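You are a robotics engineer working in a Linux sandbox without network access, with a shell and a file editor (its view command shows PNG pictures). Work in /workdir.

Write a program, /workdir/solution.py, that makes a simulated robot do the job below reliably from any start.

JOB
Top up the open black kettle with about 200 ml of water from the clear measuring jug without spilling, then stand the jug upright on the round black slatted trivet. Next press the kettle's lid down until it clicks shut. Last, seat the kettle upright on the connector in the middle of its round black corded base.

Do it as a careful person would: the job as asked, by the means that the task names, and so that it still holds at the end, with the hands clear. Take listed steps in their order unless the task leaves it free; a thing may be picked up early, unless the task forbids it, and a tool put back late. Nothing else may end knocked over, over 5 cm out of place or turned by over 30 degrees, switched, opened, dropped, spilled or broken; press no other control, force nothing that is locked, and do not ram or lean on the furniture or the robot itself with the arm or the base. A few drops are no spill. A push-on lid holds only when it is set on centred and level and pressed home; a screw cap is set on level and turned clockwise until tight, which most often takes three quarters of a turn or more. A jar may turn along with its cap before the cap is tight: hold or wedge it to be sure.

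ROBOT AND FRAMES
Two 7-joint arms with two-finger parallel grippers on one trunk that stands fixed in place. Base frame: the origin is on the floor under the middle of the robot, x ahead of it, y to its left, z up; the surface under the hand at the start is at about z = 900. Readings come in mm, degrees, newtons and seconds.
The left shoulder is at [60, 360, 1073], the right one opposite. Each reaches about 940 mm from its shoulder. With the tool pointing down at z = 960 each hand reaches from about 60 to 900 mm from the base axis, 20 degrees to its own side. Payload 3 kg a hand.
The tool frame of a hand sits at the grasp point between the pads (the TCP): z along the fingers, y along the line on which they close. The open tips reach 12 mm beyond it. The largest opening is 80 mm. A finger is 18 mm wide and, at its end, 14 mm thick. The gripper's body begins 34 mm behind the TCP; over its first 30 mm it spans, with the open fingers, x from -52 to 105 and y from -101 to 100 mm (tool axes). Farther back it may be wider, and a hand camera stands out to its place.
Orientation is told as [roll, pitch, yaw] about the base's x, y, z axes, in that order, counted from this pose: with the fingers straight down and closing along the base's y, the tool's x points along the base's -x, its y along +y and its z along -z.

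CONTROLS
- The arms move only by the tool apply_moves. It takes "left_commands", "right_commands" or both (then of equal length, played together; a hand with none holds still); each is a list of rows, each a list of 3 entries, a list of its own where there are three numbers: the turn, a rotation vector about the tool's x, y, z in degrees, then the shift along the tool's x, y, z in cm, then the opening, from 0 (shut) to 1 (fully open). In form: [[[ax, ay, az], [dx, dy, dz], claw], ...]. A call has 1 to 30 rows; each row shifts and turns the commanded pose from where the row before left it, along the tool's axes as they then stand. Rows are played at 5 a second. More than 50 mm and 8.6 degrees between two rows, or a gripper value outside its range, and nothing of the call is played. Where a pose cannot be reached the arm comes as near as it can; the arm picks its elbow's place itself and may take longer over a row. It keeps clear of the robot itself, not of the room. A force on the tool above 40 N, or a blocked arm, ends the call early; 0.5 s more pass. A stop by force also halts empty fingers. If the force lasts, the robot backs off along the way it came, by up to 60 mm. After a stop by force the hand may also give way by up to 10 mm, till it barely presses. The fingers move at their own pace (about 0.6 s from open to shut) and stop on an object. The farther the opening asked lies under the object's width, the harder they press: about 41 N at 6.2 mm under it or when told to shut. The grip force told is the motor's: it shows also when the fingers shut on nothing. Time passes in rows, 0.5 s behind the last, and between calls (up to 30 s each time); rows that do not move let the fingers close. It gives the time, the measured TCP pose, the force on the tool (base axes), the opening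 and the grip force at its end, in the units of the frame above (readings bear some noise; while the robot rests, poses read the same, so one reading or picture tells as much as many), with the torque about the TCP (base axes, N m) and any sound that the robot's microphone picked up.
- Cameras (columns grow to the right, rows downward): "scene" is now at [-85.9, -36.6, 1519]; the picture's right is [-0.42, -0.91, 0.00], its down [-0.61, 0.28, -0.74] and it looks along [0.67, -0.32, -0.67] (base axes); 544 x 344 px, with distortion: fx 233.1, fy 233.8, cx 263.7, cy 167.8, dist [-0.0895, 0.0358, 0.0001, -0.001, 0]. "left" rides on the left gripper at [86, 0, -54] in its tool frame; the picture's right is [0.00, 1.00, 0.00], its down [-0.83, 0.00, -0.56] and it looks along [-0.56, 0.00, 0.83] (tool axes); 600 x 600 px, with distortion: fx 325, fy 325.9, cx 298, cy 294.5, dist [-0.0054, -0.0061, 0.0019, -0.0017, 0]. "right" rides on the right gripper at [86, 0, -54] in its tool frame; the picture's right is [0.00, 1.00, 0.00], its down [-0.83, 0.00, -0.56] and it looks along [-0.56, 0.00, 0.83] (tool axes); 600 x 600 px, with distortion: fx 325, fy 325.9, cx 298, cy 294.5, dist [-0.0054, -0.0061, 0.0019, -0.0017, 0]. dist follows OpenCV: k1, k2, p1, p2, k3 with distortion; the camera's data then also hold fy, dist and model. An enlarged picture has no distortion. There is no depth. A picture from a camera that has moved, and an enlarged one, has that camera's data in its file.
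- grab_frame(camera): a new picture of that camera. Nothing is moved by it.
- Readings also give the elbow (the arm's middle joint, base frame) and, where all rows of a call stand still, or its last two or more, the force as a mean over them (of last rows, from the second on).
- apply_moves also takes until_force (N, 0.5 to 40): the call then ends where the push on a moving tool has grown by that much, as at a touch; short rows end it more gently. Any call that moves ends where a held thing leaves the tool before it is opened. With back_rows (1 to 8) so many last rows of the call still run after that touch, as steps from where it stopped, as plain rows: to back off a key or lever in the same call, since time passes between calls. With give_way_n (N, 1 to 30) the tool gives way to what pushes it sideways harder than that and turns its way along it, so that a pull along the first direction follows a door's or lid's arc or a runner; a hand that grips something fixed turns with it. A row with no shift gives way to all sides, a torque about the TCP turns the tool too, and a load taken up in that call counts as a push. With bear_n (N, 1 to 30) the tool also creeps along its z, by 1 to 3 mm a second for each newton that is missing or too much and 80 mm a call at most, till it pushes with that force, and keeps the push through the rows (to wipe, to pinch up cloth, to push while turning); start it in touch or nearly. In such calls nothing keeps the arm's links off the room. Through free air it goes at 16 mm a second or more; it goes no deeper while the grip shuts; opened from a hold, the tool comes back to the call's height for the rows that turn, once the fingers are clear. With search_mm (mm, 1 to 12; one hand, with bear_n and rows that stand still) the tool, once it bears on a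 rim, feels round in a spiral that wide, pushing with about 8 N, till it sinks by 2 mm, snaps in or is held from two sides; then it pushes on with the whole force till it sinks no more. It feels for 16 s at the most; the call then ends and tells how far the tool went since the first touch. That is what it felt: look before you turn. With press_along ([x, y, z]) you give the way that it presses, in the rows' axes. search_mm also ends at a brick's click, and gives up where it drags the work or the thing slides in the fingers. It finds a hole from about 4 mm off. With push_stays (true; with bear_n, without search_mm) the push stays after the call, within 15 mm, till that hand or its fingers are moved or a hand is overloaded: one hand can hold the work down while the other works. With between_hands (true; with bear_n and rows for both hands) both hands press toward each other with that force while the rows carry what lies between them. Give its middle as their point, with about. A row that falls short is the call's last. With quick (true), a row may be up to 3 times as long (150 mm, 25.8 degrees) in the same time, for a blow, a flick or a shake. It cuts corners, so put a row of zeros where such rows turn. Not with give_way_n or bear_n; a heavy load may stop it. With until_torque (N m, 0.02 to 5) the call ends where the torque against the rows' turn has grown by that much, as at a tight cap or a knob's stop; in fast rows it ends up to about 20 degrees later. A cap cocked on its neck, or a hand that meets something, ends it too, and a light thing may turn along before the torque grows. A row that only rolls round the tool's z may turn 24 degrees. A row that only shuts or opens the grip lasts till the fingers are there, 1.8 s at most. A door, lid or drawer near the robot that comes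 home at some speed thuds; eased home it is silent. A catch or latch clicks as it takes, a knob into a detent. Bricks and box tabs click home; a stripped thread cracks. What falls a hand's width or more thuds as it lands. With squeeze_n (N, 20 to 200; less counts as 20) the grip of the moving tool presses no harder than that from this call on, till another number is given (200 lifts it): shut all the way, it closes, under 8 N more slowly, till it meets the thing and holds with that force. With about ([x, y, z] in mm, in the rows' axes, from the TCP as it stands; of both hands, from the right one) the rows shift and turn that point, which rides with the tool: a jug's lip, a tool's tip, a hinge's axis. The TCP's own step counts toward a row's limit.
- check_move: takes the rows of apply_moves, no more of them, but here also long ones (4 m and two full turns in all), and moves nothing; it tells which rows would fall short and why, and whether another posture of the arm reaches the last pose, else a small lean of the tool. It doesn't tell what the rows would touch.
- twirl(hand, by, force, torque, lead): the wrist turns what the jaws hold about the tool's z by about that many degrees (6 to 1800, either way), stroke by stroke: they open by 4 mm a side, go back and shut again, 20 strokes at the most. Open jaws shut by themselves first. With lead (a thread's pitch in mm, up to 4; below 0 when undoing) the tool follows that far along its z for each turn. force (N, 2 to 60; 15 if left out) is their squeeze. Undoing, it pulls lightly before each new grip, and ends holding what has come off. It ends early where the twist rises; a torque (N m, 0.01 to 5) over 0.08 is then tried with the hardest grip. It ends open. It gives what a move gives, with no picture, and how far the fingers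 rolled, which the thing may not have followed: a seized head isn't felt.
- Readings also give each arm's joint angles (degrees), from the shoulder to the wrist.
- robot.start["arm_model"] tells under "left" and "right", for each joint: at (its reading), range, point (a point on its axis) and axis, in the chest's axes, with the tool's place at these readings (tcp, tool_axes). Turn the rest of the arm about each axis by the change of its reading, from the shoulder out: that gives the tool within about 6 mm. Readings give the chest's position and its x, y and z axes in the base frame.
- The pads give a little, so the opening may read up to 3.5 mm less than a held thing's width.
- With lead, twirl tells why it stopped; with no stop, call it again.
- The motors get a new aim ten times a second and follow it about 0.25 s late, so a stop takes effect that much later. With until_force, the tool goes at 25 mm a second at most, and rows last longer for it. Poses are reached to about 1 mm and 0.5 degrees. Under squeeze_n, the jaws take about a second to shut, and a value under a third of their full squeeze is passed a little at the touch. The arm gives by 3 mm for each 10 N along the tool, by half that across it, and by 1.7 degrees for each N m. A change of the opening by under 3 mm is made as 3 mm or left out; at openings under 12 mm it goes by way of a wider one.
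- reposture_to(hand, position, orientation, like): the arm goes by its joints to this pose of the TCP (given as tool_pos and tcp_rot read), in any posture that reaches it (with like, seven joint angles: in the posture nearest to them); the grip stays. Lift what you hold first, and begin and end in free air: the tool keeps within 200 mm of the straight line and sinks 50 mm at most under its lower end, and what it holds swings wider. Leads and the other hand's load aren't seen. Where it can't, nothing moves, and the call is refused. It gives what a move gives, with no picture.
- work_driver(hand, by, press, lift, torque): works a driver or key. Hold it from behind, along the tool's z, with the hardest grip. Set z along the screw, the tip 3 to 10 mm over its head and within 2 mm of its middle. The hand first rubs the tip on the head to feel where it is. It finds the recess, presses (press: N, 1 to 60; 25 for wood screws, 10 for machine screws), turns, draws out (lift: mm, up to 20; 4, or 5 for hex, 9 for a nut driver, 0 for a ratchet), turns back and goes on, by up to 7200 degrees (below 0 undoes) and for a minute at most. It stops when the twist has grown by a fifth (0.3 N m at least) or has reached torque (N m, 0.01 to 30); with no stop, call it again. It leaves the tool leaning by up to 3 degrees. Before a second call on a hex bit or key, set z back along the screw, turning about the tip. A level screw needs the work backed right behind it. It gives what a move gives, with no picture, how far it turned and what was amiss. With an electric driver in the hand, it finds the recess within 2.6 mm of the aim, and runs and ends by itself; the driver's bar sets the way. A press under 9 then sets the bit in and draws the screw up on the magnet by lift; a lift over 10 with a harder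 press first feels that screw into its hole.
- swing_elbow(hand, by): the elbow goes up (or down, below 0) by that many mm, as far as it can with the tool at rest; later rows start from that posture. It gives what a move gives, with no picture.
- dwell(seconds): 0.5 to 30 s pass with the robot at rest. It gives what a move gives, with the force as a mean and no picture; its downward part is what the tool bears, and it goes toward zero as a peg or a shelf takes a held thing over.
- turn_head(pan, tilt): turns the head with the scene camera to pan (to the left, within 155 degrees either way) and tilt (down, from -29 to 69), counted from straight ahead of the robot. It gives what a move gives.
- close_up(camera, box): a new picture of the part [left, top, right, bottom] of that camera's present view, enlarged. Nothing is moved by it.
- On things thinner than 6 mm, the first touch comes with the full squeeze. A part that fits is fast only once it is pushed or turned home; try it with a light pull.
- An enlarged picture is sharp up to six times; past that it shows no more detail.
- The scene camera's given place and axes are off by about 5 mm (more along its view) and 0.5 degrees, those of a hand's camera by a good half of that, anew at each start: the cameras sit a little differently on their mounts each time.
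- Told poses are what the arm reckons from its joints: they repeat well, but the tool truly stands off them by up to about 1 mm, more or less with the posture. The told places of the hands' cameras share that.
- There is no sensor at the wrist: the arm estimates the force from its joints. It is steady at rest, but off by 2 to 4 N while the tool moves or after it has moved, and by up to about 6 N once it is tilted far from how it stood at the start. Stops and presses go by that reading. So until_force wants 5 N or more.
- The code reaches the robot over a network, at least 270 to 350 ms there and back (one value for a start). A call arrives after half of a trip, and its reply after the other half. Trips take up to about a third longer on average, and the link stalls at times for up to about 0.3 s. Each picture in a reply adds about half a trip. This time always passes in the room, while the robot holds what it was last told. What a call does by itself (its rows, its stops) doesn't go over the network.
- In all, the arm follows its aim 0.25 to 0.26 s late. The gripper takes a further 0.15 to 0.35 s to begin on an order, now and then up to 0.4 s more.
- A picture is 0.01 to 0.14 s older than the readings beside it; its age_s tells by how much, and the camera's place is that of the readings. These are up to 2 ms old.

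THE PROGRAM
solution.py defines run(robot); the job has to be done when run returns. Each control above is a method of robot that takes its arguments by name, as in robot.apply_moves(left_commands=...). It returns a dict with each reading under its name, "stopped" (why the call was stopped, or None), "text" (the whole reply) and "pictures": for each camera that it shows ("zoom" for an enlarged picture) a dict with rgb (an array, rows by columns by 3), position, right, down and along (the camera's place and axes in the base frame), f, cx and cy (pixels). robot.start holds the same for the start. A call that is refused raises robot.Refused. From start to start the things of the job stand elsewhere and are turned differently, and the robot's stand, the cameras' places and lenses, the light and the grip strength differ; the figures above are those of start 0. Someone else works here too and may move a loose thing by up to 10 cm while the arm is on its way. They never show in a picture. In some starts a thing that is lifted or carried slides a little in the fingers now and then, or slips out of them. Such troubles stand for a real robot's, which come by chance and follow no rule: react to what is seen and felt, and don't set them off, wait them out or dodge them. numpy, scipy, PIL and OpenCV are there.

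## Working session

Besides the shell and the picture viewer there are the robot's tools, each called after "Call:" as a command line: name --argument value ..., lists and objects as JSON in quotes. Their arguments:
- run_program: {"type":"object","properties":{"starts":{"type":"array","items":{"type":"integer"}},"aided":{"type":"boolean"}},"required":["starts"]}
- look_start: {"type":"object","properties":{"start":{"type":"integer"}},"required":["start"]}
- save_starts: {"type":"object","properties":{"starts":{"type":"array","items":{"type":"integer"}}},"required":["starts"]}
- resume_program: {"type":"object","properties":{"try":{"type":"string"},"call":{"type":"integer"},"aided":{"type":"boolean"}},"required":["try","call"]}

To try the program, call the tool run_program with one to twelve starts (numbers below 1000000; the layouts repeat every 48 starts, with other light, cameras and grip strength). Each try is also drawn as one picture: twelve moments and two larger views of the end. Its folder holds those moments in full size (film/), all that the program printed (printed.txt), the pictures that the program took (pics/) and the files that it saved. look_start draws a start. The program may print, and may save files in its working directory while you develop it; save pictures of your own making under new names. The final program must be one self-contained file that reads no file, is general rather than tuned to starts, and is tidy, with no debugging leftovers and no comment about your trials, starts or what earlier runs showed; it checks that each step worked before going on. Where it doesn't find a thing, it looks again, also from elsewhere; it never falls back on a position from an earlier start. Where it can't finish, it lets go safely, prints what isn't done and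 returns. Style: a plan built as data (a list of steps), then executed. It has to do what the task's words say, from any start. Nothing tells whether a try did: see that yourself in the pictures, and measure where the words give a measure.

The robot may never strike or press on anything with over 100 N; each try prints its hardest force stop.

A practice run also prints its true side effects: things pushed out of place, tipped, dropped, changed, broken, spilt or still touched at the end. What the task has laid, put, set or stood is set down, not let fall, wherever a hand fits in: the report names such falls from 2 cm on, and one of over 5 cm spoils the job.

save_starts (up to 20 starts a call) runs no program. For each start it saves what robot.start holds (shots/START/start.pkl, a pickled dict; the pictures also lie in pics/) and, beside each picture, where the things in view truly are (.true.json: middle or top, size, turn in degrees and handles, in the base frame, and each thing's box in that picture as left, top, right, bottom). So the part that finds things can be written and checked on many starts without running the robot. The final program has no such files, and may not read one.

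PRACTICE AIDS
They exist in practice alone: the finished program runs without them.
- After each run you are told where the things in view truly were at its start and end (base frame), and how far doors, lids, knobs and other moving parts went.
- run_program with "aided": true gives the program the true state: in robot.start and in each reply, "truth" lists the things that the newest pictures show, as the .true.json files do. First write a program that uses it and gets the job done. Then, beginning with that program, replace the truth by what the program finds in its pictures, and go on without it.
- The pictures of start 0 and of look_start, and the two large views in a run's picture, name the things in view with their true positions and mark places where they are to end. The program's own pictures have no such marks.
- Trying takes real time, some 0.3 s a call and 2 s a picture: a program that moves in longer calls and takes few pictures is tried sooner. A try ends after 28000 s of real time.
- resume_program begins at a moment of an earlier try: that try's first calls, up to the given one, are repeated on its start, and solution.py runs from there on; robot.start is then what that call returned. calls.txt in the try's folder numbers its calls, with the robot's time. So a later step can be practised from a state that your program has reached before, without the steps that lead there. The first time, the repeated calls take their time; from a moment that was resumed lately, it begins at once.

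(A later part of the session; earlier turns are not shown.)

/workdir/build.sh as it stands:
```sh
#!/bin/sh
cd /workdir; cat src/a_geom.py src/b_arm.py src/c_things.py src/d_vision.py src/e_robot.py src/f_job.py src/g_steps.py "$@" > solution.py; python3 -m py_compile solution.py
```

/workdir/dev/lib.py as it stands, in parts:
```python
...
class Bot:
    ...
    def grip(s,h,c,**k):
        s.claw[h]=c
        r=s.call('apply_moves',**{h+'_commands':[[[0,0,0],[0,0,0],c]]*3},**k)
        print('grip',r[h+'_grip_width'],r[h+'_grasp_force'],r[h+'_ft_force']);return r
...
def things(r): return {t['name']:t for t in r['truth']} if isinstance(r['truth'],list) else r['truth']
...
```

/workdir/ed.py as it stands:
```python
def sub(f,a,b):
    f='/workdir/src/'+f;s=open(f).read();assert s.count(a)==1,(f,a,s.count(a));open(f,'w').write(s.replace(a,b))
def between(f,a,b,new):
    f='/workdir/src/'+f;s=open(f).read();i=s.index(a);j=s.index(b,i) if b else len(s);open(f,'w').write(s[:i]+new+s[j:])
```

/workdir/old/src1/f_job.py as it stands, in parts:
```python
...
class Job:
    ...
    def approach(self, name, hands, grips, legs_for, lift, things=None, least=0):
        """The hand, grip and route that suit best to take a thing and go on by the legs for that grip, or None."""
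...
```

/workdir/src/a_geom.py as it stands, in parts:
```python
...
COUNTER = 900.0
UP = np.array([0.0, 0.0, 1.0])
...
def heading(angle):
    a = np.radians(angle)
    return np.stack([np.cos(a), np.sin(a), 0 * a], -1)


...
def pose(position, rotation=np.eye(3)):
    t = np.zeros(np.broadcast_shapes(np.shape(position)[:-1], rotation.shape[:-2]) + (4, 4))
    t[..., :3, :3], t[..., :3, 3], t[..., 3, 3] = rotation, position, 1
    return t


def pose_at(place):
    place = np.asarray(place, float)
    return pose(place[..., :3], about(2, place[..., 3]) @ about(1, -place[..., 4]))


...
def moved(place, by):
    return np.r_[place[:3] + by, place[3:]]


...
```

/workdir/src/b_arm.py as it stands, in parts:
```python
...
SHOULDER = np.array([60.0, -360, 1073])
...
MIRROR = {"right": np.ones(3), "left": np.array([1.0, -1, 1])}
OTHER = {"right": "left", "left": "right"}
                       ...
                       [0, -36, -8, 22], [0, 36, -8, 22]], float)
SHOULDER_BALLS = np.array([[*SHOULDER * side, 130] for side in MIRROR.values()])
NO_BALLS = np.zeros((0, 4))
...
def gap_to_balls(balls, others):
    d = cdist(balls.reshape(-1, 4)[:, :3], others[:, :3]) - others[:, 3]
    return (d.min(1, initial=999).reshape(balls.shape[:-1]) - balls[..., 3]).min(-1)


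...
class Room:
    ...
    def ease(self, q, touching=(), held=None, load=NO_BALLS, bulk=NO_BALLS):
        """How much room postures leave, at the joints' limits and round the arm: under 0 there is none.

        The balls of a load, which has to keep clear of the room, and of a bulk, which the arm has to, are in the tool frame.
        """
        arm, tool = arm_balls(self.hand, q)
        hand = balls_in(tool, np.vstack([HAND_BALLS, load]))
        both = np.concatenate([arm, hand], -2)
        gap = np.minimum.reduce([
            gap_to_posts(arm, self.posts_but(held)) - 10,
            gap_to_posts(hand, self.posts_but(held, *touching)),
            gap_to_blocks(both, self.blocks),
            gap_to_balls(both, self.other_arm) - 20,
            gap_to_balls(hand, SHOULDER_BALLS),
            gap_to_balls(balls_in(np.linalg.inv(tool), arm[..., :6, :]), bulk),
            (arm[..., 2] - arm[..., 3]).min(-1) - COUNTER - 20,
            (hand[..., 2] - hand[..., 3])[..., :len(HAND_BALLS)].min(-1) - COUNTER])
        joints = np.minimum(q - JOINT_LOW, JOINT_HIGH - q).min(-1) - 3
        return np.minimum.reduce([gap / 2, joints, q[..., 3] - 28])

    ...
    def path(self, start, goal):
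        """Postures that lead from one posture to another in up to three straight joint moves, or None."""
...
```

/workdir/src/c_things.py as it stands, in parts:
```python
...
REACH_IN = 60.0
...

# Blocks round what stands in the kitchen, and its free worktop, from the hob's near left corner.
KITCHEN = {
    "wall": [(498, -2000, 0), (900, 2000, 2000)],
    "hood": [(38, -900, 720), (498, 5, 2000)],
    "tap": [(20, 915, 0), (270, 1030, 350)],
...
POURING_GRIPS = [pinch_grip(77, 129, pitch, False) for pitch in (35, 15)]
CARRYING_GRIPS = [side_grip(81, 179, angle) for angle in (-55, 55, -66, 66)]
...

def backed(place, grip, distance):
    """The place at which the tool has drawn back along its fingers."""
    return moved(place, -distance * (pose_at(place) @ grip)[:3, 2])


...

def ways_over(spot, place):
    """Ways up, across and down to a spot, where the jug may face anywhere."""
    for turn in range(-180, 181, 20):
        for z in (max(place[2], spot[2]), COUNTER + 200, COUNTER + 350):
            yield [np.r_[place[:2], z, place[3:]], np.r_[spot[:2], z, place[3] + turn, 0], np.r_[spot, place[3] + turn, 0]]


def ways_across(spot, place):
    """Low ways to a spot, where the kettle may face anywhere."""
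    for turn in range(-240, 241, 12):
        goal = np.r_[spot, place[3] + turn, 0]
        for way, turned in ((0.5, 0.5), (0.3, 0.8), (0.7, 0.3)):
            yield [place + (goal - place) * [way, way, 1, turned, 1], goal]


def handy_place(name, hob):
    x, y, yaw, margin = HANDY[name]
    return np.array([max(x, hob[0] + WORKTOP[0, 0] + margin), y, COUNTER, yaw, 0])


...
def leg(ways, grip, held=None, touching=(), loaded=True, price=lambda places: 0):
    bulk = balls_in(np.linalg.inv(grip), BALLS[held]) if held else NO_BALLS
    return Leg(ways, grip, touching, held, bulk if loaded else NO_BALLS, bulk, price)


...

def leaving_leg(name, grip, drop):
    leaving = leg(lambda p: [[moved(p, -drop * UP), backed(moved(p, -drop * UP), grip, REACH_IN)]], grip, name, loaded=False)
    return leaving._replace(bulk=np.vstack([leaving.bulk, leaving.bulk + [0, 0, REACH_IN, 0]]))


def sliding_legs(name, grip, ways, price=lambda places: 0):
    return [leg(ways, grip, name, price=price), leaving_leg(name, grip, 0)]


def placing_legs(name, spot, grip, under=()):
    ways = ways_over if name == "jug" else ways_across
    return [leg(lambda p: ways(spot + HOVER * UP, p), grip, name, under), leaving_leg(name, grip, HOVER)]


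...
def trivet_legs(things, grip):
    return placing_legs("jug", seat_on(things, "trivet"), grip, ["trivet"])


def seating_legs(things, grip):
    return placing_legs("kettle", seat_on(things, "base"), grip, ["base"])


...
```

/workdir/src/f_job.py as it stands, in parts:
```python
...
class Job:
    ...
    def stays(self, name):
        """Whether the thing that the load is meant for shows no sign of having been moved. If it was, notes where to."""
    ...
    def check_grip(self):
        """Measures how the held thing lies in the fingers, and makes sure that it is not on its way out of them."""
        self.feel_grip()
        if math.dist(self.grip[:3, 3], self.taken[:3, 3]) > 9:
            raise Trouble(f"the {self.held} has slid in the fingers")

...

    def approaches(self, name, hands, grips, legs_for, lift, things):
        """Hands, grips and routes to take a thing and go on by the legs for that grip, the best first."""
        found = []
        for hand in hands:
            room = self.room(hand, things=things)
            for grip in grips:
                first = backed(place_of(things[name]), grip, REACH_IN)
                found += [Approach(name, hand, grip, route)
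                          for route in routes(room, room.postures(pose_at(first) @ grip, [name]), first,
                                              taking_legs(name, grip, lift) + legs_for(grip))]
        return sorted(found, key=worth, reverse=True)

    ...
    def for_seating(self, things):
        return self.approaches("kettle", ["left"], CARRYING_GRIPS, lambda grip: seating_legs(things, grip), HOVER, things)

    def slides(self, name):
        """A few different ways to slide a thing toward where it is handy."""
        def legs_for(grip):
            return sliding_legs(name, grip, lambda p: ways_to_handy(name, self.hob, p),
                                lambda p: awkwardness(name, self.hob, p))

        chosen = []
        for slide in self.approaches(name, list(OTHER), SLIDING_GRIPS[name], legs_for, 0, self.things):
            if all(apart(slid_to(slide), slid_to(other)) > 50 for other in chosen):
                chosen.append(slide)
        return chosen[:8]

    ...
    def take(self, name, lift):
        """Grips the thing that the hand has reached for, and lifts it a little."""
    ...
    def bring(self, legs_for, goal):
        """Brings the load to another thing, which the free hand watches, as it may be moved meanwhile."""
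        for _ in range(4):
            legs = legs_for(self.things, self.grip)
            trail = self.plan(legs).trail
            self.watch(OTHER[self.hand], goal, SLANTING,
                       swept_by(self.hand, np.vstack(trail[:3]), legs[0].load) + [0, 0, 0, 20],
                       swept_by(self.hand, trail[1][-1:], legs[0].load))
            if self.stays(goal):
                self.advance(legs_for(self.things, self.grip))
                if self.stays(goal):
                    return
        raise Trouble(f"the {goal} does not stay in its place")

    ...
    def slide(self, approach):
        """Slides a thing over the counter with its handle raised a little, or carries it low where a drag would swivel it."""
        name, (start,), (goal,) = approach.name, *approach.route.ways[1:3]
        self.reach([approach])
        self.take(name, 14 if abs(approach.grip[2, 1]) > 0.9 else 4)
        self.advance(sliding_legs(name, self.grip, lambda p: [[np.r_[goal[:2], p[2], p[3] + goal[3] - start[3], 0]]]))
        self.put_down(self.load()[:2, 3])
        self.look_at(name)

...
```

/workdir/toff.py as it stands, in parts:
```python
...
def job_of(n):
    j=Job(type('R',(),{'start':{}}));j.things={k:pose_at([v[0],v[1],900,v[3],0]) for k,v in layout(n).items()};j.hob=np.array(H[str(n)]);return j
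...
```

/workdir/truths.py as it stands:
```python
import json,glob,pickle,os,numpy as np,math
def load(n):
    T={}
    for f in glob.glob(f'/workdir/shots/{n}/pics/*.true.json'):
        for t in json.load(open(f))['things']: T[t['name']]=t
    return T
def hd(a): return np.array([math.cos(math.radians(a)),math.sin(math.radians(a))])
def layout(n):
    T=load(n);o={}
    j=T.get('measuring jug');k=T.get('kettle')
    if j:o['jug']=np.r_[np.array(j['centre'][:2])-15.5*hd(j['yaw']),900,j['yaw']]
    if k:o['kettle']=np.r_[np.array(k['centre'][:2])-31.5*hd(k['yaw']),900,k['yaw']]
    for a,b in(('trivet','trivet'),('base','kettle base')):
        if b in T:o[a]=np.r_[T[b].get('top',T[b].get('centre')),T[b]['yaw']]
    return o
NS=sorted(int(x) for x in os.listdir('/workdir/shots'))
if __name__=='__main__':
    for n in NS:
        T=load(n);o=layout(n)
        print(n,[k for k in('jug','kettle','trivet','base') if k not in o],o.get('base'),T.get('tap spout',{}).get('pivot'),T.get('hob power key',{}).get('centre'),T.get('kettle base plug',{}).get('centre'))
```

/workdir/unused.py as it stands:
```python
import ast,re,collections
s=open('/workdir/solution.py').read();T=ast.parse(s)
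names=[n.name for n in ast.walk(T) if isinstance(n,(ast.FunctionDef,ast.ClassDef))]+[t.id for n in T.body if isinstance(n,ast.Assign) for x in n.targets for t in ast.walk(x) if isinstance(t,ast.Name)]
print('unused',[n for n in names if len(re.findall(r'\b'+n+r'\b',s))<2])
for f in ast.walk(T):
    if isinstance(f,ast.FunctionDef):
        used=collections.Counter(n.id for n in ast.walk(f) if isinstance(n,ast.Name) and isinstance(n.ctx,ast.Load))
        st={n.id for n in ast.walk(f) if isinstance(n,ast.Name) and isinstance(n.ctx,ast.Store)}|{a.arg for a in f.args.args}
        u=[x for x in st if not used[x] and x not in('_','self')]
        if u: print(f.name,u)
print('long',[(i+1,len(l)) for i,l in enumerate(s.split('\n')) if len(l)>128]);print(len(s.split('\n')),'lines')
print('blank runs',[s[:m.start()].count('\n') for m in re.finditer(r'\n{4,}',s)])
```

View /workdir/v/m.png

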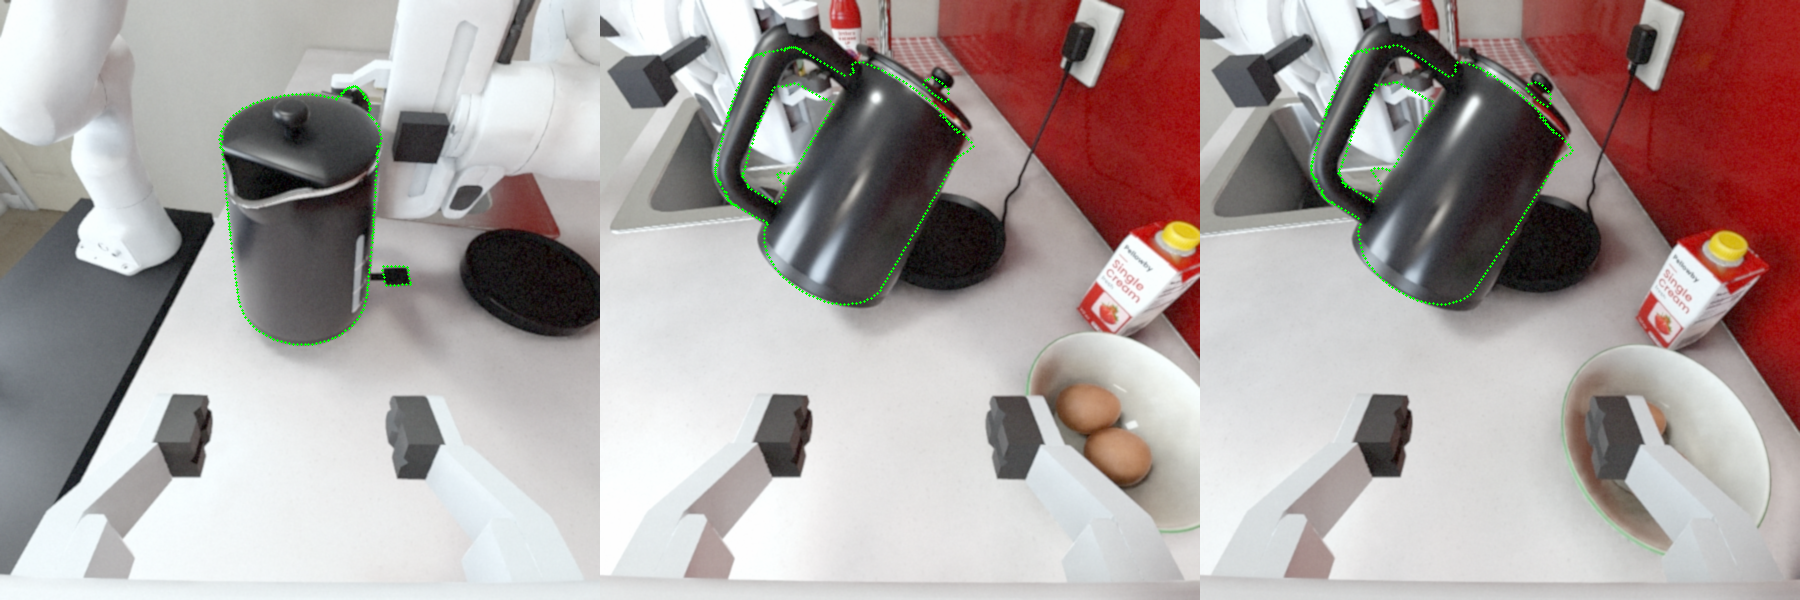

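```bash
cd /workdir; grep -h -A0 "in_hand kettle" runs/04[6-9]*/log.txt | awk '{print}' | cut -c1-150 | awk 'NR%3==1' | head -50; grep -h "took kettle" runs/04[7-9]*/log.txt | cut -c1-60 | head -60 | awk '{printf "%s/%s ",$3,$4}'
```

```text
  in_hand kettle [395.1  51.2 939.2 101.8   0.2] roll 1.3 0.93 moved [ 0.3 -0.1 -0.   1.2 -0.5  0.5] true None
--
  in_hand kettle [397.3  48.3 941.7  99.   -1.3] roll 0.1 0.91 moved [-0.1  1.  -0.   0.2  0.9  0.2] true None
--
  in_hand kettle [450.5 156.3 944.3 -67.7  -2.3] roll 0.6 0.80 moved [ 1.5 -0.2 -0.   0.4  1.1 -0.6] true None
--
  in_hand kettle [404.9  44.  944.4 115.6  -2. ] roll 0.1 0.85 moved [ 0.   0.8 -0.   0.2  1.2  0.2] true None
--
  in_hand kettle [404.8 -99.2 943.7  80.9  -1.9] roll -0.7 0.79 moved [ 1.7  0.7  0.  -0.7  1.4 -0.1] true None
--
  in_hand kettle [368.8  33.6 940.7 137.2  -1.2] roll 0.7 0.81 moved [-3.2 -1.4 -0.5  0.9  0.3 -0.1] true None
--
  in_hand kettle [397.2 117.7 942.9  98.7  -1.9] roll 1.3 0.88 moved [ 0.6  0.5 -0.   1.   1.1  2.1] true None
--
  in_hand kettle [398.5  46.6 942.2  97.9  -1.2] roll 0.1 0.90 moved [-0.5 -0.2 -0.   0.2  0.5 -0.4] true None
--
  in_hand kettle [556.5  49.  942.9 111.8  -0.7] roll 0.7 0.79 moved [ 0.1 -2.4  0.8  0.6  0.3 -0.7] true None
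--
  in_hand kettle [423.   42.2 943.1 118.5  -1.8] roll 1.3 0.86 moved [-1.3 -1.4 -0.   1.   0.8 -0.6] true None
--
  in_hand kettle [368.1 -78.5 943.7  75.6  -2.2] roll -0.4 0.88 moved [ 2.3  0.6 -0.  -0.2  1.6 -0.6] true None
--
  in_hand kettle [389.9  16.5 939.4  95.6   0.4] roll 1.8 0.85 moved [-2.4  0.2 -0.4  1.7 -0.7  3.5] true None
--
  in_hand kettle [389.3  46.2 943.7  83.8  -1.8] roll 0.4 0.94 moved [ 2.5  0.2 -0.   0.2  1.3 -0.5] true None
--
  in_hand kettle [400.3  75.2 943.1  98.7  -2.5] roll 0.5 0.92 moved [-0.3  0.8 -0.   0.5  1.6  1.7] true None
--
  in_hand kettle [402.1  47.3 943.3 106.4  -2.4] roll -0.3 0.83 moved [ 1.8 -0.3 -0.  -0.4  1.5 -0.7] true None
--
  in_hand kettle [397.5  43.2 945.   98.6  -2.3] roll 0.3 0.97 moved [-0.2 -0.2 -0.   0.5  1.   0.4] true None
--
  in_hand kettle [430.1  18.3 942.6 151.9  -1.7] roll 0.2 0.88 moved [ 0.  -1.1  0.   0.3  0.7 -0.1] true None
--
  in_hand kettle [908.4 325.4 972.4 163.6  -9.3] roll -0.5 0.65 moved [ 3.1 -0.7 -0.   0.   1.4 -0.8] true None
--
  in_hand kettle [426.9 128.5 941.  179.1  -1. ] roll -0.1 0.85 moved [-0.3 -0.4 -0.  -0.2  0.7 -0.3] true None
--
  in_hand kettle [ 430.6  161.3  942.4 -154.    -1. ] roll 0.1 0.83 moved [ 0.6 -0.1 -0.  -0.   0.6  0. ] true None
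--
  in_hand kettle [398.7  46.8 941.9  98.5  -1. ] roll 0.4 0.88 moved [1.6 0.6 0.  0.2 0.7 0.2] true None
--
  in_hand kettle [313.7  21.7 944.4  99.3  -3.2] roll 0.0 0.87 moved [ 1.7 -0.3  0.  -0.3  2.   0.1] true None
--
  in_hand kettle [456.7  47.5 942.   94.1  -1.6] roll 0.1 0.92 moved [-0.1 -1.2  0.   0.1  1.2 -0.4] true None
--
  in_hand kettle [452.3  43.4 942.1  59.9  -1.8] roll 0.5 0.71 moved [ 0.3 -1.2  0.   0.6  1.3 -0.5] true None
--
  in_hand kettle [508.4  11.4 945.4 118.8  -2.7] roll -0.6 0.93 moved [ 2.4 -1.7 -0.1 -0.3  1.8 -0.5] true None
--
23.8/24.3 25.1/24.1 24.9/30.8 23.8/31.4 24.6/30.9 24.5/43.0 23.8/40.3 24.8/40.0 24.8/28.3 24.4/42.3 24.8/43.2 24.0/42.8 24.7/43.1 23.9/35.0 24.8/35.1 24.0/26.2 25.0/25.9 24.3/45.2 24.3/45.5 24.8/30.8 24.0/26.3 25.6/26.4 23.9/27.9 25.0/28.5 23.8/33.2 24.9/32.7 24.0/41.9 24.7/42.5 24.0/43.7 24.8/44.1 24.7/40.0 24.7/40.1 24.8/27.7 24.8/33.7 23.8/27.2 24.8/26.8 25.0/40.8 23.9/31.3 24.7/30.9 24.8/34.3 24.8/33.9 24.5/42.7 24.8/40.3 23.9/22.0 26.5/21.6 24.7/45.0 25.1/28.6 27.0/20.9 23.8/43.3 24.4/43.2 24.8/30.7 24.6/36.5 24.7/44.0 24.6/42.4 
```

```bash
cd /workdir; cat > /tmp/s.py <<'E'
import glob,re
rows=[]
for f in sorted(glob.glob('runs/0[34]*/log.txt')):
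    t=open(f).read()
    i=t.rfind('== seat the kettle')
    if i<0: continue
    t=t[i:]
    j=t.rfind('took kettle')
    if j<0: continue
    t=t[j:]
    m=re.match(r'took kettle (\S+) (\S+) F (\[.*?\])',t)
    if not m: continue
    mv=[[float(x) for x in a.split()] for a in re.findall(r'in_hand kettle.*?moved \[(.*?)\]',t)]
    w=re.findall(r'advanced.* w (\S+)',t)
    rows.append((float(m[2]),f[5:18],m[1],m[3],w,[(a[0],a[4]) for a in mv]))
for r in sorted(rows)[:26]: print(*r)
print(len(rows))
E
python3 /tmp/s.py; cat toff.py | head -50
```

```text
20.1 030_start112/ 27.3 [-1.5, -0.6, -14.5] ['29.0'] [(0.4, -4.5), (2.6, -9.3), (2.3, -9.8)]
20.9 049_start283/ 27.0 [-2.4, 2.1, -13.8] ['28.8'] [(-1.9, -3.9), (-3.7, -8.1), (-3.7, -7.8)]
21.6 049_start279/ 26.5 [0.4, 0.4, -15.6] ['29.1'] [(0.4, -2.3), (1.0, -6.6), (-0.6, -7.1)]
22.5 039_start148/ 25.6 [0.2, -1.8, -15.0] ['26.6'] [(1.1, -0.8), (2.0, -2.0), (2.3, -2.8)]
23.0 030_start121/ 26.7 [3.6, -0.9, -11.7] ['28.7', '31.6'] [(-1.7, -4.6), (1.5, -5.8), (2.3, -5.5), (2.4, -16.3), (2.5, -17.9)]
24.1 047_start198/ 25.1 [0.7, 0.4, -10.0] ['26.1'] [(0.3, -0.5), (2.7, -0.6), (3.4, -0.3)]
25.9 047_start229/ 25.0 [3.8, 0.6, -14.6] ['25.3'] [(0.1, 0.3), (3.0, 1.4), (2.8, 1.7)]
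26.4 048_start258/ 25.6 [-2.8, 1.1, -12.7] ['26.4'] [(-2.4, -0.7), (0.5, -1.6), (1.4, -1.5)]
26.8 048_start270/ 24.8 [-3.8, 0.1, -12.2] ['25.2'] [(1.6, 0.7), (2.6, 1.4), (3.1, 1.3)]
26.9 033_start169/ 25.0 [2.0, -2.0, -11.6] ['26.9'] [(-0.0, 0.2), (-2.3, -4.2), (-3.4, -4.5)]
27.7 048_start267/ 24.8 [2.0, -0.1, -14.8] ['25.2'] [(-0.3, 0.7), (-0.3, -0.1), (-1.0, 0.1)]
28.1 039_start153/ 26.7 [3.8, 3.2, -12.9] ['26.7'] [(-3.4, -4.6), (-3.7, -1.8), (-4.0, -1.7)]
28.3 047_start206/ 24.8 [1.3, -2.7, -11.7] ['25.1'] [(1.7, 1.4), (0.4, 1.0), (0.4, 0.3)]
28.5 048_start260/ 25.0 [-3.4, -1.5, -13.1] ['25.0'] [(2.5, 1.3), (3.3, 0.8), (3.4, 0.4)]
28.6 049_start282/ 25.1 [0.5, -0.2, -12.3] ['25.1'] [(0.5, 1.2), (1.6, 1.7), (1.5, 1.8)]
29.3 030_start111/ 24.9 [-2.0, 3.8, -11.1] ['24.9'] [(1.9, 1.4), (2.1, 1.1), (2.4, 0.8)]
29.5 030_start114/ 29.4 [1.6, -1.0, -9.2] ['29.0'] [(-0.6, -9.3), (-0.5, -7.7), (-0.2, -7.7)]
29.6 030_start127/ 25.0 [2.5, -4.0, -12.7] ['25.2'] [(0.6, 1.1), (3.4, 3.4), (3.4, 1.9)]
30.7 049_start285/ 24.8 [1.5, -1.0, -13.0] ['24.8'] [(1.3, 0.9), (3.6, 3.5), (4.5, 3.8)]
30.8 048_start256/ 24.8 [1.7, 0.9, -12.5] ['24.8'] [(2.3, 1.6), (2.0, 2.1), (2.3, 1.4)]
30.9 047_start202/ 24.6 [0.1, 0.5, -15.0] ['24.9'] [(-0.1, 0.9), (2.5, 1.2), (2.2, 1.3)]
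30.9 049_start272/ 24.7 [-0.4, 0.7, -9.8] ['24.8'] [(-0.1, 1.2), (-1.0, 1.4), (-0.2, 1.2)]
31.1 039_start151/ 24.8 [0.9, 2.6, -12.2] ['24.8'] [(-0.1, 0.5), (-1.1, 0.5), (-2.2, -0.0)]
32.7 048_start261/ 24.9 [-1.3, 0.0, -11.9] ['24.9'] [(-0.3, 1.6), (3.0, 1.6), (6.2, 2.1)]
33.3 030_start126/ 24.7 [0.4, -0.9, -12.6] ['24.7'] [(0.4, 0.9), (3.0, 3.7), (3.7, 4.2)]
33.7 048_start268/ 24.8 [3.7, -0.5, -12.8] ['24.8'] [(0.6, 0.6), (1.9, 1.2), (2.4, 1.3)]
63
import time,sys,json
for f in('a_geom','b_arm','c_things','d_vision','e_robot','f_job','g_steps'): exec(open(f'/workdir/src/{f}.py').read())
from truths import layout,NS
np.set_printoptions(suppress=True,precision=0,linewidth=200)
H=json.load(open('hobs.json'))
def job_of(n):
    j=Job(type('R',(),{'start':{}}));j.things={k:pose_at([v[0],v[1],900,v[3],0]) for k,v in layout(n).items()};j.hob=np.array(H[str(n)]);return j
def simslide(j,a):
    j.things[a.name]=slid_to(a);j.log+=f' {a.name}:{a.hand[0]}{[i for i,g in enumerate(SLIDING_GRIPS[a.name]) if g is a.grip][0]} e{a.route.ease:.0f}{a.route.ways[2][-1][[0,1,3]]}'
Job.slide=simslide
if __name__=='__main__':
  for n in ([int(x) for x in sys.argv[1:]] or NS):
    j=job_of(n);j.log='';t=time.time()
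    a=j.arrange(['jug','kettle'],j.for_pouring);j.log+=' POUR '+str(a and (round(a[0].route.ease),[i for i,g in enumerate(POURING_GRIPS) if g is a[0].grip][0]))
    j.things['jug']=pose_at(a[0].route.ways[-1][0]) if a else j.things['trivet']
    j.lid_open=False;a=j.arrange(['kettle'],j.for_seating);j.log+=' SEAT %s'%(a and round(a[0].route.ease))
    print(n,j.log,'%.0fs'%(time.time()-t),flush=True)
```

```bash
cd /workdir; cp -r src old/src9; grep -n "HOVER\|moved(" src/[a-g]_*.py; cat ed.sh; sed -n 1,80p src/a_geom.py
```

```text
src/a_geom.py:75:def moved(place, by):
src/c_things.py:26:HOVER = 40.0
src/c_things.py:85:    return moved(place, -distance * (pose_at(place) @ grip)[:3, 2])
src/c_things.py:153:            leg(lambda p: [[moved(p, lift * UP)]], grip, name, loaded=False)]
src/c_things.py:157:    leaving = leg(lambda p: [[moved(p, -drop * UP), backed(moved(p, -drop * UP), grip, REACH_IN)]], grip, name, loaded=False)
src/c_things.py:167:    return [leg(lambda p: ways(spot + HOVER * UP, p), grip, name, under), leaving_leg(name, grip, HOVER)]
src/f_job.py:207:                               lambda grip: pouring_legs(things, swivelled(grip, 10), (-8, 10)), HOVER, things)
src/f_job.py:210:        return self.approaches("jug", list(OTHER), POURING_GRIPS, lambda grip: trivet_legs(things, grip), HOVER, things)
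src/f_job.py:213:        return self.approaches("kettle", ["left"], CARRYING_GRIPS, lambda grip: seating_legs(things, grip), HOVER, things)
src/f_job.py:292:        self.body.follow(self.hand, grip, [moved(place, lift * UP)], 8)
src/f_job.py:368:            if math.dist(home[:2], now[:2]) < 55 and now[2] < home[2] + 1.5 * HOVER:
src/g_steps.py:79:    job.take("jug", HOVER)
src/g_steps.py:104:        job.take("jug", HOVER)
src/g_steps.py:146:    job.take("kettle", HOVER)
#!/bin/sh
cd /workdir; PYTHONPATH=/workdir:$PYTHONPATH OMP_NUM_THREADS=1 python3 "${1:-/tmp/e.py}"
"""Top up the kettle from the jug, stand the jug on the trivet, shut the lid, seat the kettle.

Lengths are in mm, angles in degrees, volumes in ml. A pose is a 4x4 matrix in the base frame.
A place is (x, y, z, yaw, tilt): a thing's own x points to its handle, and tilt lowers its spout.
"""
import copy
import itertools
import math
from collections import namedtuple

import cv2
import numpy as np
from scipy.spatial.distance import cdist
from scipy.spatial.transform import Rotation

COUNTER = 900.0
UP = np.array([0.0, 0.0, 1.0])
TOOL_DOWN = np.diag([-1.0, 1.0, -1.0])


class Trouble(Exception):
    """A step did not work out."""


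class Impasse(Trouble):
    """A step did not work out, and trying again would not help."""


# ---------------------------------------------------------------- geometry

def unit(v):
    return np.asarray(v, float) / np.linalg.norm(v, axis=-1, keepdims=True)


def wrap(angle):
    return (angle + 180.0) % 360.0 - 180.0


def heading(angle):
    a = np.radians(angle)
    return np.stack([np.cos(a), np.sin(a), 0 * a], -1)


def bearing(v):
    return math.degrees(math.atan2(v[1], v[0]))


def about(axis, angle):
    """Rotation matrices about the x, y or z axis (0, 1, 2), for one angle or an array of them."""
    a = np.radians(angle)
    i, j = (axis + 1) % 3, (axis + 2) % 3
    r = np.zeros(np.shape(a) + (3, 3))
    r[..., axis, axis] = 1
    r[..., i, i] = r[..., j, j] = np.cos(a)
    r[..., j, i] = np.sin(a)
    r[..., i, j] = -r[..., j, i]
    return r


def pose(position, rotation=np.eye(3)):
    t = np.zeros(np.broadcast_shapes(np.shape(position)[:-1], rotation.shape[:-2]) + (4, 4))
    t[..., :3, :3], t[..., :3, 3], t[..., 3, 3] = rotation, position, 1
    return t


def pose_at(place):
    place = np.asarray(place, float)
    return pose(place[..., :3], about(2, place[..., 3]) @ about(1, -place[..., 4]))


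def place_of(t):
    return np.r_[t[:3, 3], bearing(t[:3, 0]), math.degrees(math.asin(t[2, 0]))]


def moved(place, by):
    return np.r_[place[:3] + by, place[3:]]


def carry(t, points):
    """Points given in the frame t, in the frame that t is given in."""
```

```bash
cd /workdir; cat > /tmp/e.py <<'E'
from ed import *
sub('a_geom.py','''def moved(place, by):
    return np.r_[place[:3] + by, place[3:]]


''','')
sub('c_things.py','''HOVER = 40.0
''','''# From standing to hovering. The kettle leans, so that its weight pries less at the fingers.
HOVER = {"jug": np.array([0, 0, 40, 0, 0]), "kettle": np.array([0, 0, 65, 0, 15])}
''')
sub('c_things.py','return moved(place, -distance * (pose_at(place) @ grip)[:3, 2])','return place - np.r_[distance * (pose_at(place) @ grip)[:3, 2], 0, 0]')
sub('c_things.py','[[moved(p, lift * UP)]]','[[p + lift]]')
sub('c_things.py','[[moved(p, -drop * UP), backed(moved(p, -drop * UP), grip, REACH_IN)]]','[[p - drop, backed(p - drop, grip, REACH_IN)]]')
sub('c_things.py','''    ways = ways_over if name == "jug" else ways_across
    return [leg(lambda p: ways(spot + HOVER * UP, p), grip, name, under), leaving_leg(name, grip, HOVER)]''','''    ways = ways_over if name == "jug" else ways_across
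    return [leg(lambda p: ways(np.r_[spot, 0, 0] + HOVER[name], p), grip, name, under), leaving_leg(name, grip, HOVER[name])]''')
between('c_things.py','def ways_over','def handy_place','''def ways_over(over, place):
    """Ways up, across and down to another place, where the jug may face anywhere."""
    for turn in range(-180, 181, 20):
        goal = np.r_[over[:3], place[3] + turn, over[4]]
        for z in (max(place[2], goal[2]), COUNTER + 200, COUNTER + 350):
            yield [np.r_[place[:2], z, place[3:]], np.r_[goal[:2], z, goal[3:]], goal]


def ways_across(over, place):
    """Low ways to another place, where the kettle may face anywhere."""
    for turn in range(-240, 241, 12):
        goal = np.r_[over[:3], place[3] + turn, over[4]]
        for way, turned in ((0.5, 0.5), (0.3, 0.8), (0.7, 0.3)):
            yield [place + (goal - place) * [way, way, 1, turned, 1], goal]


''')
sub('f_job.py','(-8, 10)), HOVER, things)','(-8, 10)), things, HOVER["jug"])')
sub('f_job.py','''        return self.approaches("jug", list(OTHER), POURING_GRIPS, lambda grip: trivet_legs(things, grip), HOVER, things)''','''        return self.approaches("jug", list(OTHER), POURING_GRIPS, lambda grip: trivet_legs(things, grip), things, HOVER["jug"])''')
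sub('f_job.py','''        return self.approaches("kettle", ["left"], CARRYING_GRIPS, lambda grip: seating_legs(things, grip), HOVER, things)''','''        return self.approaches("kettle", ["left"], CARRYING_GRIPS, lambda grip: seating_legs(things, grip), things,
                               HOVER["kettle"])''')
sub('f_job.py','legs_for, lift, things):','legs_for, things, lift=0):')
sub('f_job.py','legs_for, 0, self.things):','legs_for, self.things):')
sub('f_job.py','[moved(place, lift * UP)], 8)','[place + lift], 8)')
sub('f_job.py','self.take(name, 14 if abs(approach.grip[2, 1]) > 0.9 else 4)','self.take(name, [0, 0, 14 if abs(approach.grip[2, 1]) > 0.9 else 4, 0, 0])')
sub('f_job.py','home[2] + 1.5 * HOVER:','home[2] + HOVER[self.held][2] + 20:')
sub('f_job.py','''                if self.stays(goal):
                    return
''','''                if self.stays(goal):
                    return
            self.check_grip()
''')
sub('g_steps.py','''    job.take("jug", HOVER)
    job.check_grip()
    rest''','''    job.take("jug", HOVER["jug"])
    job.check_grip()
    rest''')
sub('g_steps.py','''        job.take("jug", HOVER)
''','''        job.take("jug", HOVER["jug"])
''')
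sub('g_steps.py','job.take("kettle", HOVER)','job.take("kettle", HOVER["kettle"])')
sub('b_arm.py','''            gap_to_balls(hand, SHOULDER_BALLS),
''','''            gap_to_balls(hand, SHOULDER_BALLS[self.hand]),
            gap_to_balls(both, SHOULDER_BALLS[OTHER[self.hand]]),
''')
sub('b_arm.py','SHOULDER_BALLS = np.array([[*SHOULDER * side, 130] for side in MIRROR.values()])','SHOULDER_BALLS = {hand: np.array([[*SHOULDER * side, 130]]) for hand, side in MIRROR.items()}')
E
./ed.sh; ./build.sh src/z_debug.py; python3 unused.py
python3 - <<'E'
import sys;sys.path.insert(0,'/workdir')
from truths import NS
print(NS)
E
(OMP_NUM_THREADS=1 timeout 500 python3 toff.py 7 4 0 1 2 6 8 9 10 11 12 14 15 16 17 18 20 21 22 23 24 > /tmp/t1.out 2>&1 &  OMP_NUM_THREADS=1 timeout 500 python3 toff.py 25 27 28 30 31 32 33 34 35 36 37 38 39 41 42 43 44 45 46 47 > /tmp/t2.out 2>&1; wait); cat /tmp/t1.out /tmp/t2.out
```

```text
unused ['_water']
f_search ['lee']
f_hand ['nm', 'last']
f_water ['v', 't']
long [(1586, 135), (1595, 210), (1597, 189), (1611, 234), (1615, 166), (1618, 232), (1622, 185), (1623, 135), (1633, 175), (1636, 146), (1639, 130), (1640, 206)]
1659 lines
blank runs []
[0, 1, 2, 3, 4, 5, 6, 7, 8, 9, 10, 11, 12, 13, 14, 15, 16, 17, 18, 20, 21, 22, 23, 24, 25, 26, 27, 28, 29, 30, 31, 32, 33, 34, 35, 36, 37, 38, 39, 40, 41, 42, 43, 44, 45, 46, 47]
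7  kettle:l3 e7[400.  50. 101.] POUR (9, 1) SEAT 14 29s
4  jug:l0 e20[ 386. -210.  -36.] POUR (9, 0) SEAT 14 21s
0  kettle:r3 e4[400.  50.  92.] POUR (9, 1) SEAT 14 36s
1  kettle:l3 e5[ 460.   50. -251.] POUR (12, 0) kettle:l4 e20[430.  50. 109.] SEAT 10 30s
2  POUR (6, 1) kettle:r4 e20[ 400.   50. -206.] SEAT 6 10s
6  POUR (5, 0) kettle:r4 e1[400.  50. 102.] SEAT 14 7s
8  kettle:l2 e13[460.  50.  95.] POUR (8, 0) SEAT 14 21s
9  jug:l4 e18[ 352. -284.  -34.] POUR (12, 0) SEAT 14 25s
10  kettle:l1 e11[423.  82.  39.] POUR (12, 0) kettle:r4 e20[400.  50.  99.] SEAT 7 37s
11  POUR (12, 0) SEAT 14 3s
12  jug:r4 e4[ 380. -280.   17.] POUR (15, 0) kettle:l4 e12[400.  50. 117.] kettle:l4 e20[400.  50. 117.] kettle:l4 e20[400.  50. 117.] kettle:l4 e20[400.  50. 117.] kettle:l4 e20[400.  50. 117.] SEAT [] 42s
14  POUR (4, 1) SEAT 14 2s
15  kettle:l0 e11[400.  50. 102.] POUR (8, 0) kettle:l3 e15[460.  50. 102.] kettle:r4 e7[400.  50. 122.] kettle:r4 e13[460.  50. 142.] kettle:r4 e20[460.  50. 142.] kettle:r4 e20[460.  50. 142.] SEAT 2 70s
16  POUR (8, 0) kettle:l4 e20[400.  50.  96.] kettle:r4 e20[400.  50.  96.] kettle:r4 e20[400.  50.  96.] kettle:r4 e20[400.  50.  96.] kettle:r4 e20[400.  50.  96.] SEAT [] 42s
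17  POUR (7, 1) SEAT 8 1s
18  kettle:l2 e14[396.  16.  95.] POUR (7, 0) kettle:r4 e20[400. 120.  95.] SEAT 3 47s
20  kettle:l2 e8[400.  50.  87.] POUR (12, 0) SEAT 14 25s
21  POUR (5, 0) kettle:l3 e19[460.  50.  99.] kettle:l4 e20[430.  50.  99.] kettle:l4 e20[430.  50.  99.] kettle:l4 e20[430.  50.  99.] kettle:l4 e20[430.  50.  99.] SEAT 4 41s
22  POUR (12, 0) kettle:l4 e20[436.  46. 107.] SEAT 10 9s
25  POUR (5, 0) kettle:r4 e20[460.  50. 132.] kettle:l3 e15[400. -20. 112.] SEAT 7 26s
27  jug:l5 e20[ 386. -280.   58.] POUR (8, 0) SEAT 14 35s
28  POUR (12, 1) SEAT 10 2s
30  POUR (12, 0) kettle:r4 e20[386.  41.  99.] SEAT 14 11s
31  POUR (8, 0) kettle:l4 e20[400.  50.  99.] kettle:r4 e20[400.  50.  99.] kettle:r4 e20[400.  50.  99.] kettle:r4 e20[400.  50.  99.] kettle:r4 e20[400.  50.  99.] SEAT [] 31s
32  kettle:l2 e16[460.  50.  96.] POUR (8, 0) SEAT 8 37s
33  kettle:l2 e10[446.  50. 100.] POUR (9, 1) SEAT 14 26s
34  jug:r4 e5[ 380. -280.   16.] POUR (11, 0) kettle:r4 e16[400.  50. 100.] SEAT 14 24s
35  kettle:l2 e15[452.  32.  99.] POUR (10, 0) SEAT 7 24s
36  jug:r0 e20[ 380. -350.   37.] POUR (5, 0) kettle:l4 e20[460.  50. 110.] SEAT 5 27s
37  kettle:l2 e11[556.  50. 111.] POUR (11, 0) kettle:l4 e20[526.  50. 111.] kettle:l4 e20[526.  50. 111.] kettle:l4 e20[526.  50. 111.] kettle:l4 e20[526.  50. 111.] kettle:l4 e20[526.  50. 111.] SEAT [] 65s
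38  POUR (9, 0) SEAT 14 3s
39  kettle:l3 e5[ 460.   50. -254.] POUR (15, 0) SEAT 14 23s
41  kettle:l3 e7[440.  96. 106.] POUR (9, 1) kettle:l4 e20[420.  73. 106.] kettle:l4 e20[420.  73. 106.] kettle:l4 e20[420.  73. 106.] kettle:l4 e20[420.  73. 106.] kettle:l4 e20[420.  73. 106.] SEAT [] 55s
42  POUR (6, 0) SEAT 7 3s
43  POUR (12, 0) kettle:l4 e20[ 400.   50. -258.] kettle:l4 e20[400.  50. 102.] kettle:l4 e20[400.  50. 102.] kettle:l4 e20[400.  50. 102.] kettle:l4 e20[400.  50. 102.] SEAT [] 32s
44  kettle:l2 e5[460.  50.  99.] jug:r5 e9[ 380. -280.  -25.] POUR (8, 0) SEAT 10 27s
45  POUR (6, 1) kettle:r3 e13[ 400.  -20. -208.] SEAT 2 20s
```

```bash
cd /workdir; cat > /tmp/t.py <<'E'
import sys;sys.path.insert(0,'/workdir')
import toff
from toff import *
for n in [int(x) for x in sys.argv[1:]]:
    j=job_of(n);j.lid_open=False;j.things['jug']=pose(j.things['trivet'][:3,3]+18*UP)
    out=[]
    j.things['kettle']=pose_at([max(400,j.hob[0]-156),50,900,100,0])
    for h,l in((40,0),(65,0),(50,8),(50,15)):
        HOVER['kettle']=np.array([0,0,h,0,l])
        a=j.for_seating(j.things);out.append((h,l,a and (round(a[0].route.ease),a[0].route.trail[2][-1].round().tolist())))
    print(n,j.things['base'][:2,3],out,flush=True)
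E
time (OMP_NUM_THREADS=1 python3 /tmp/t.py 12 16 31 18 & OMP_NUM_THREADS=1 python3 /tmp/t.py 37 41 43 21; wait); grep -E "^(12|16|31|37|41|43|18|21|45|15) " toff3.out
```

```text
12 [857. 291.] [(40, 0, (9, [2.0, 2.0, 4.0, 130.0, 61.0, 118.0, -50.0])), (65, 0, (9, [1.0, 0.0, 4.0, 129.0, 62.0, 119.0, -47.0])), (50, 8, (1, [-103.0, -19.0, 108.0, 118.0, 64.0, 135.0, -48.0])), (50, 15, (0, [112.0, 2.0, -100.0, 126.0, 63.0, 113.0, -32.0]))]
37 [1056.  442.] [(40, 0, (10, [124.0, -80.0, -90.0, 108.0, 9.0, 94.0, -3.0])), (65, 0, (9, [-38.0, 21.0, 47.0, 111.0, 56.0, 112.0, -37.0])), (50, 8, []), (50, 15, [])]
16 [959. 291.] [(40, 0, (8, [21.0, 3.0, -16.0, 130.0, 61.0, 118.0, -50.0])), (65, 0, (8, [33.0, 0.0, -28.0, 129.0, 62.0, 119.0, -47.0])), (50, 8, []), (50, 15, [])]
41 [906. 342.] [(40, 0, (9, [33.0, 9.0, -26.0, 122.0, 56.0, 127.0, -53.0])), (65, 0, (9, [-138.0, -7.0, 145.0, 121.0, 58.0, 129.0, -51.0])), (50, 8, (1, [-136.0, -8.0, 146.0, 120.0, 59.0, 125.0, -42.0])), (50, 15, [])]
31 [909. 242.] [(40, 0, (8, [5.0, 8.0, 4.0, 122.0, 54.0, 124.0, -51.0])), (65, 0, (8, [5.0, 6.0, 4.0, 122.0, 56.0, 126.0, -49.0])), (50, 8, []), (50, 15, [])]
43 [909. 292.] [(40, 0, (8, [12.0, 2.0, -6.0, 130.0, 61.0, 118.0, -50.0])), (65, 0, (8, [21.0, 0.0, -16.0, 129.0, 62.0, 119.0, -47.0])), (50, 8, []), (50, 15, [])]
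18 [859. 316.] [(40, 0, (8, [21.0, 3.0, -16.0, 130.0, 61.0, 118.0, -50.0])), (65, 0, (8, [1.0, 0.0, 4.0, 129.0, 62.0, 119.0, -47.0])), (50, 8, []), (50, 15, [])]
21 [846. 356.] [(40, 0, (14, [4.0, 8.0, 5.0, 122.0, 54.0, 124.0, -51.0])), (65, 0, (14, [4.0, 6.0, 5.0, 122.0, 56.0, 126.0, -49.0])), (50, 8, (6, [-103.0, -19.0, 108.0, 118.0, 64.0, 135.0, -48.0])), (50, 15, [])]
12  jug:r4 e4[ 380. -280.   17.] POUR (15, 0) kettle:l4 e12[400.  50. 117.] SEAT 9 21s
15  kettle:l0 e11[400.  50. 102.] POUR (8, 0) SEAT 14 29s
16  POUR (8, 0) SEAT 8 4s
18  kettle:l2 e14[396.  16.  95.] POUR (7, 0) SEAT 8 45s
21  POUR (5, 0) kettle:r4 e20[400.  50.  99.] SEAT 14 12s
31  POUR (8, 0) SEAT 8 3s
37  kettle:l2 e11[556.  50. 111.] POUR (11, 0) SEAT 9 21s
41  jug:l4 e3[ 385. -211.    8.] POUR (5, 0) SEAT 9 19s
43  POUR (12, 0) SEAT 8 3s
45  POUR (6, 1) kettle:r4 e20[387.  74.  92.] SEAT 9 11s
real	0m14.075s
user	0m24.140s
sys	0m1.072s
```

```bash
cd /workdir; cat > /tmp/e.py <<'E'
from ed import *
between('c_things.py','# From standing to hovering','\n\n\n# Blocks round','''# Lifts are (back, up, lean). The kettle's foot swings back under the grip, so that its weight pries less at the fingers.
HOVER = {"jug": np.array([0, 40, 0]), "kettle": np.array([45, 65, 15])}
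NO_LIFT = np.zeros(3)''')
sub('c_things.py','''def backed(place''','''def lifted(place, lift):
    back, up, lean = lift
    return place + np.r_[back * heading(place[3]) + up * UP, 0, lean]


def backed(place''')
sub('c_things.py','[[p + lift]]','[[lifted(p, lift)]]')
sub('c_things.py','''def leaving_leg(name, grip, drop):
    leaving = leg(lambda p: [[p - drop, backed(p - drop, grip, REACH_IN)]], grip, name, loaded=False)''','''def leaving_leg(name, grip, lift):
    leaving = leg(lambda p: [[lifted(p, -lift), backed(lifted(p, -lift), grip, REACH_IN)]], grip, name, loaded=False)''')
sub('c_things.py','leaving_leg(name, grip, 0)','leaving_leg(name, grip, NO_LIFT)')
sub('c_things.py','ways(np.r_[spot, 0, 0] + HOVER[name], p)','ways(spot, p)')
between('c_things.py','def ways_over','def handy_place','''def ways_over(spot, place):
    """Ways for the jug up, across and down to over a spot, where it may face anywhere."""
    for turn in range(-180, 181, 20):
        goal = lifted(np.r_[spot, place[3] + turn, 0], HOVER["jug"])
        for z in (max(place[2], goal[2]), COUNTER + 200, COUNTER + 350):
            yield [np.r_[place[:2], z, place[3:]], np.r_[goal[:2], z, goal[3:]], goal]


def ways_across(spot, place):
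    """Low ways for the kettle to over a spot, where it may face anywhere."""
    for turn in range(-240, 241, 12):
        goal = lifted(np.r_[spot, place[3] + turn, 0], HOVER["kettle"])
        for way, turned in ((0.5, 0.5), (0.3, 0.8), (0.7, 0.3)):
            yield [place + (goal - place) * [way, way, 1, turned, 1], goal]


''')
sub('f_job.py','things, lift=0):','things, lift=NO_LIFT):')
sub('f_job.py','[place + lift], 8)','[lifted(place, lift)], 8)')
sub('f_job.py','[0, 0, 14 if abs(approach.grip[2, 1]) > 0.9 else 4, 0, 0]','(0, 14 if abs(approach.grip[2, 1]) > 0.9 else 4, 0)')
sub('f_job.py','''            if math.dist(home[:2], now[:2]) < 55 and now[2] < home[2] + HOVER[self.held][2] + 20:''','''            back, up, _ = HOVER[self.held]
            if math.dist(home[:2], now[:2]) < back + 55 and now[2] < home[2] + up + 20:''')
E
./ed.sh; sed -i 's/for h,l in((40,0),(65,0),(50,8),(50,15)):/for b,h,l in((45,65,15),(45,50,15),(35,55,11)):/; s/np.array(\[0,0,h,0,l\])/np.array([b,h,l])/' /tmp/t.py; time (OMP_NUM_THREADS=1 python3 /tmp/t.py 12 16 31 18 45 & OMP_NUM_THREADS=1 python3 /tmp/t.py 37 41 43 21 15; wait); sed -n 24,32p src/c_things.py
```

```text
12 [857. 291.] [(65, 15, (12, [-97.0, -14.0, 101.0, 118.0, 59.0, 134.0, -40.0])), (50, 15, (12, [-136.0, -5.0, 144.0, 120.0, 54.0, 125.0, -36.0])), (55, 11, (12, [-8.0, 4.0, 17.0, 121.0, 53.0, 123.0, -38.0]))]
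37 [1056.  442.] [(65, 15, (11, [-63.0, 58.0, 91.0, 113.0, 22.0, 87.0, 1.0])), (50, 15, (11, [-63.0, 58.0, 89.0, 114.0, 22.0, 87.0, -0.0])), (55, 11, (11, [35.0, 15.0, -33.0, 108.0, 64.0, 125.0, -36.0]))]
16 [959. 291.] [(65, 15, (11, [-135.0, -4.0, 144.0, 120.0, 55.0, 125.0, -34.0])), (50, 15, (11, [-136.0, -5.0, 144.0, 120.0, 54.0, 125.0, -36.0])), (55, 11, (11, [34.0, -3.0, -28.0, 129.0, 59.0, 115.0, -36.0]))]
41 [906. 342.] [(65, 15, (12, [58.0, 5.0, -50.0, 120.0, 55.0, 127.0, -35.0])), (50, 15, (12, [-136.0, -5.0, 144.0, 120.0, 54.0, 125.0, -36.0])), (55, 11, (12, [-136.0, -5.0, 144.0, 121.0, 55.0, 126.0, -40.0]))]
31 [909. 242.] [(65, 15, (11, [-6.0, 3.0, 15.0, 120.0, 54.0, 123.0, -33.0])), (50, 15, (11, [-6.0, 4.0, 15.0, 121.0, 53.0, 122.0, -34.0])), (55, 11, (11, [-6.0, 4.0, 15.0, 121.0, 54.0, 123.0, -38.0]))]
43 [909. 292.] [(65, 15, (11, [53.0, 4.0, -45.0, 120.0, 55.0, 126.0, -35.0])), (50, 15, (11, [-7.0, 4.0, 17.0, 121.0, 53.0, 122.0, -34.0])), (55, 11, (11, [42.0, -3.0, -35.0, 129.0, 58.0, 115.0, -36.0]))]
18 [859. 316.] [(65, 15, (10, [35.0, 3.0, -27.0, 120.0, 55.0, 125.0, -34.0])), (50, 15, (11, [33.0, -3.0, -25.0, 128.0, 58.0, 114.0, -33.0])), (55, 11, (11, [22.0, -3.0, -16.0, 129.0, 59.0, 116.0, -36.0]))]
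21 [846. 356.] [(65, 15, (14, [35.0, 3.0, -27.0, 120.0, 55.0, 125.0, -34.0])), (50, 15, (14, [35.0, 5.0, -27.0, 120.0, 54.0, 124.0, -36.0])), (55, 11, (14, [18.0, 4.0, -9.0, 121.0, 54.0, 124.0, -39.0]))]
45 [906. 254.] [(65, 15, (12, [53.0, 4.0, -45.0, 120.0, 55.0, 126.0, -35.0])), (50, 15, (12, [53.0, 6.0, -45.0, 120.0, 55.0, 126.0, -37.0])), (55, 11, (12, [52.0, 6.0, -44.0, 121.0, 56.0, 127.0, -40.0]))]
15 [945. 327.] [(65, 15, (14, [35.0, 3.0, -27.0, 120.0, 55.0, 125.0, -34.0])), (50, 15, (14, [35.0, 5.0, -27.0, 120.0, 54.0, 124.0, -36.0])), (55, 11, (14, [35.0, 5.0, -27.0, 121.0, 55.0, 125.0, -39.0]))]
SLIP = {"jug": [7, 0, 7, 0, 5, 0], "kettle": [4, 1, 0, 3.5, 4, 5]}
REACH_IN = 60.0
# Lifts are (back, up, lean). The kettle's foot swings back under the grip, so that its weight pries less at the fingers.
HOVER = {"jug": np.array([0, 40, 0]), "kettle": np.array([45, 65, 15])}
NO_LIFT = np.zeros(3)


# Blocks round what stands in the kitchen, and its free worktop, from the hob's near left corner.
KITCHEN = {
real	0m13.255s
user	0m23.310s
sys	0m1.016s
```

```bash
cd /workdir; ./build.sh src/z_debug.py; python3 unused.py | head -3
```

```text
unused ['_water']
f_search ['lee']
f_hand ['nm', 'last']
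```

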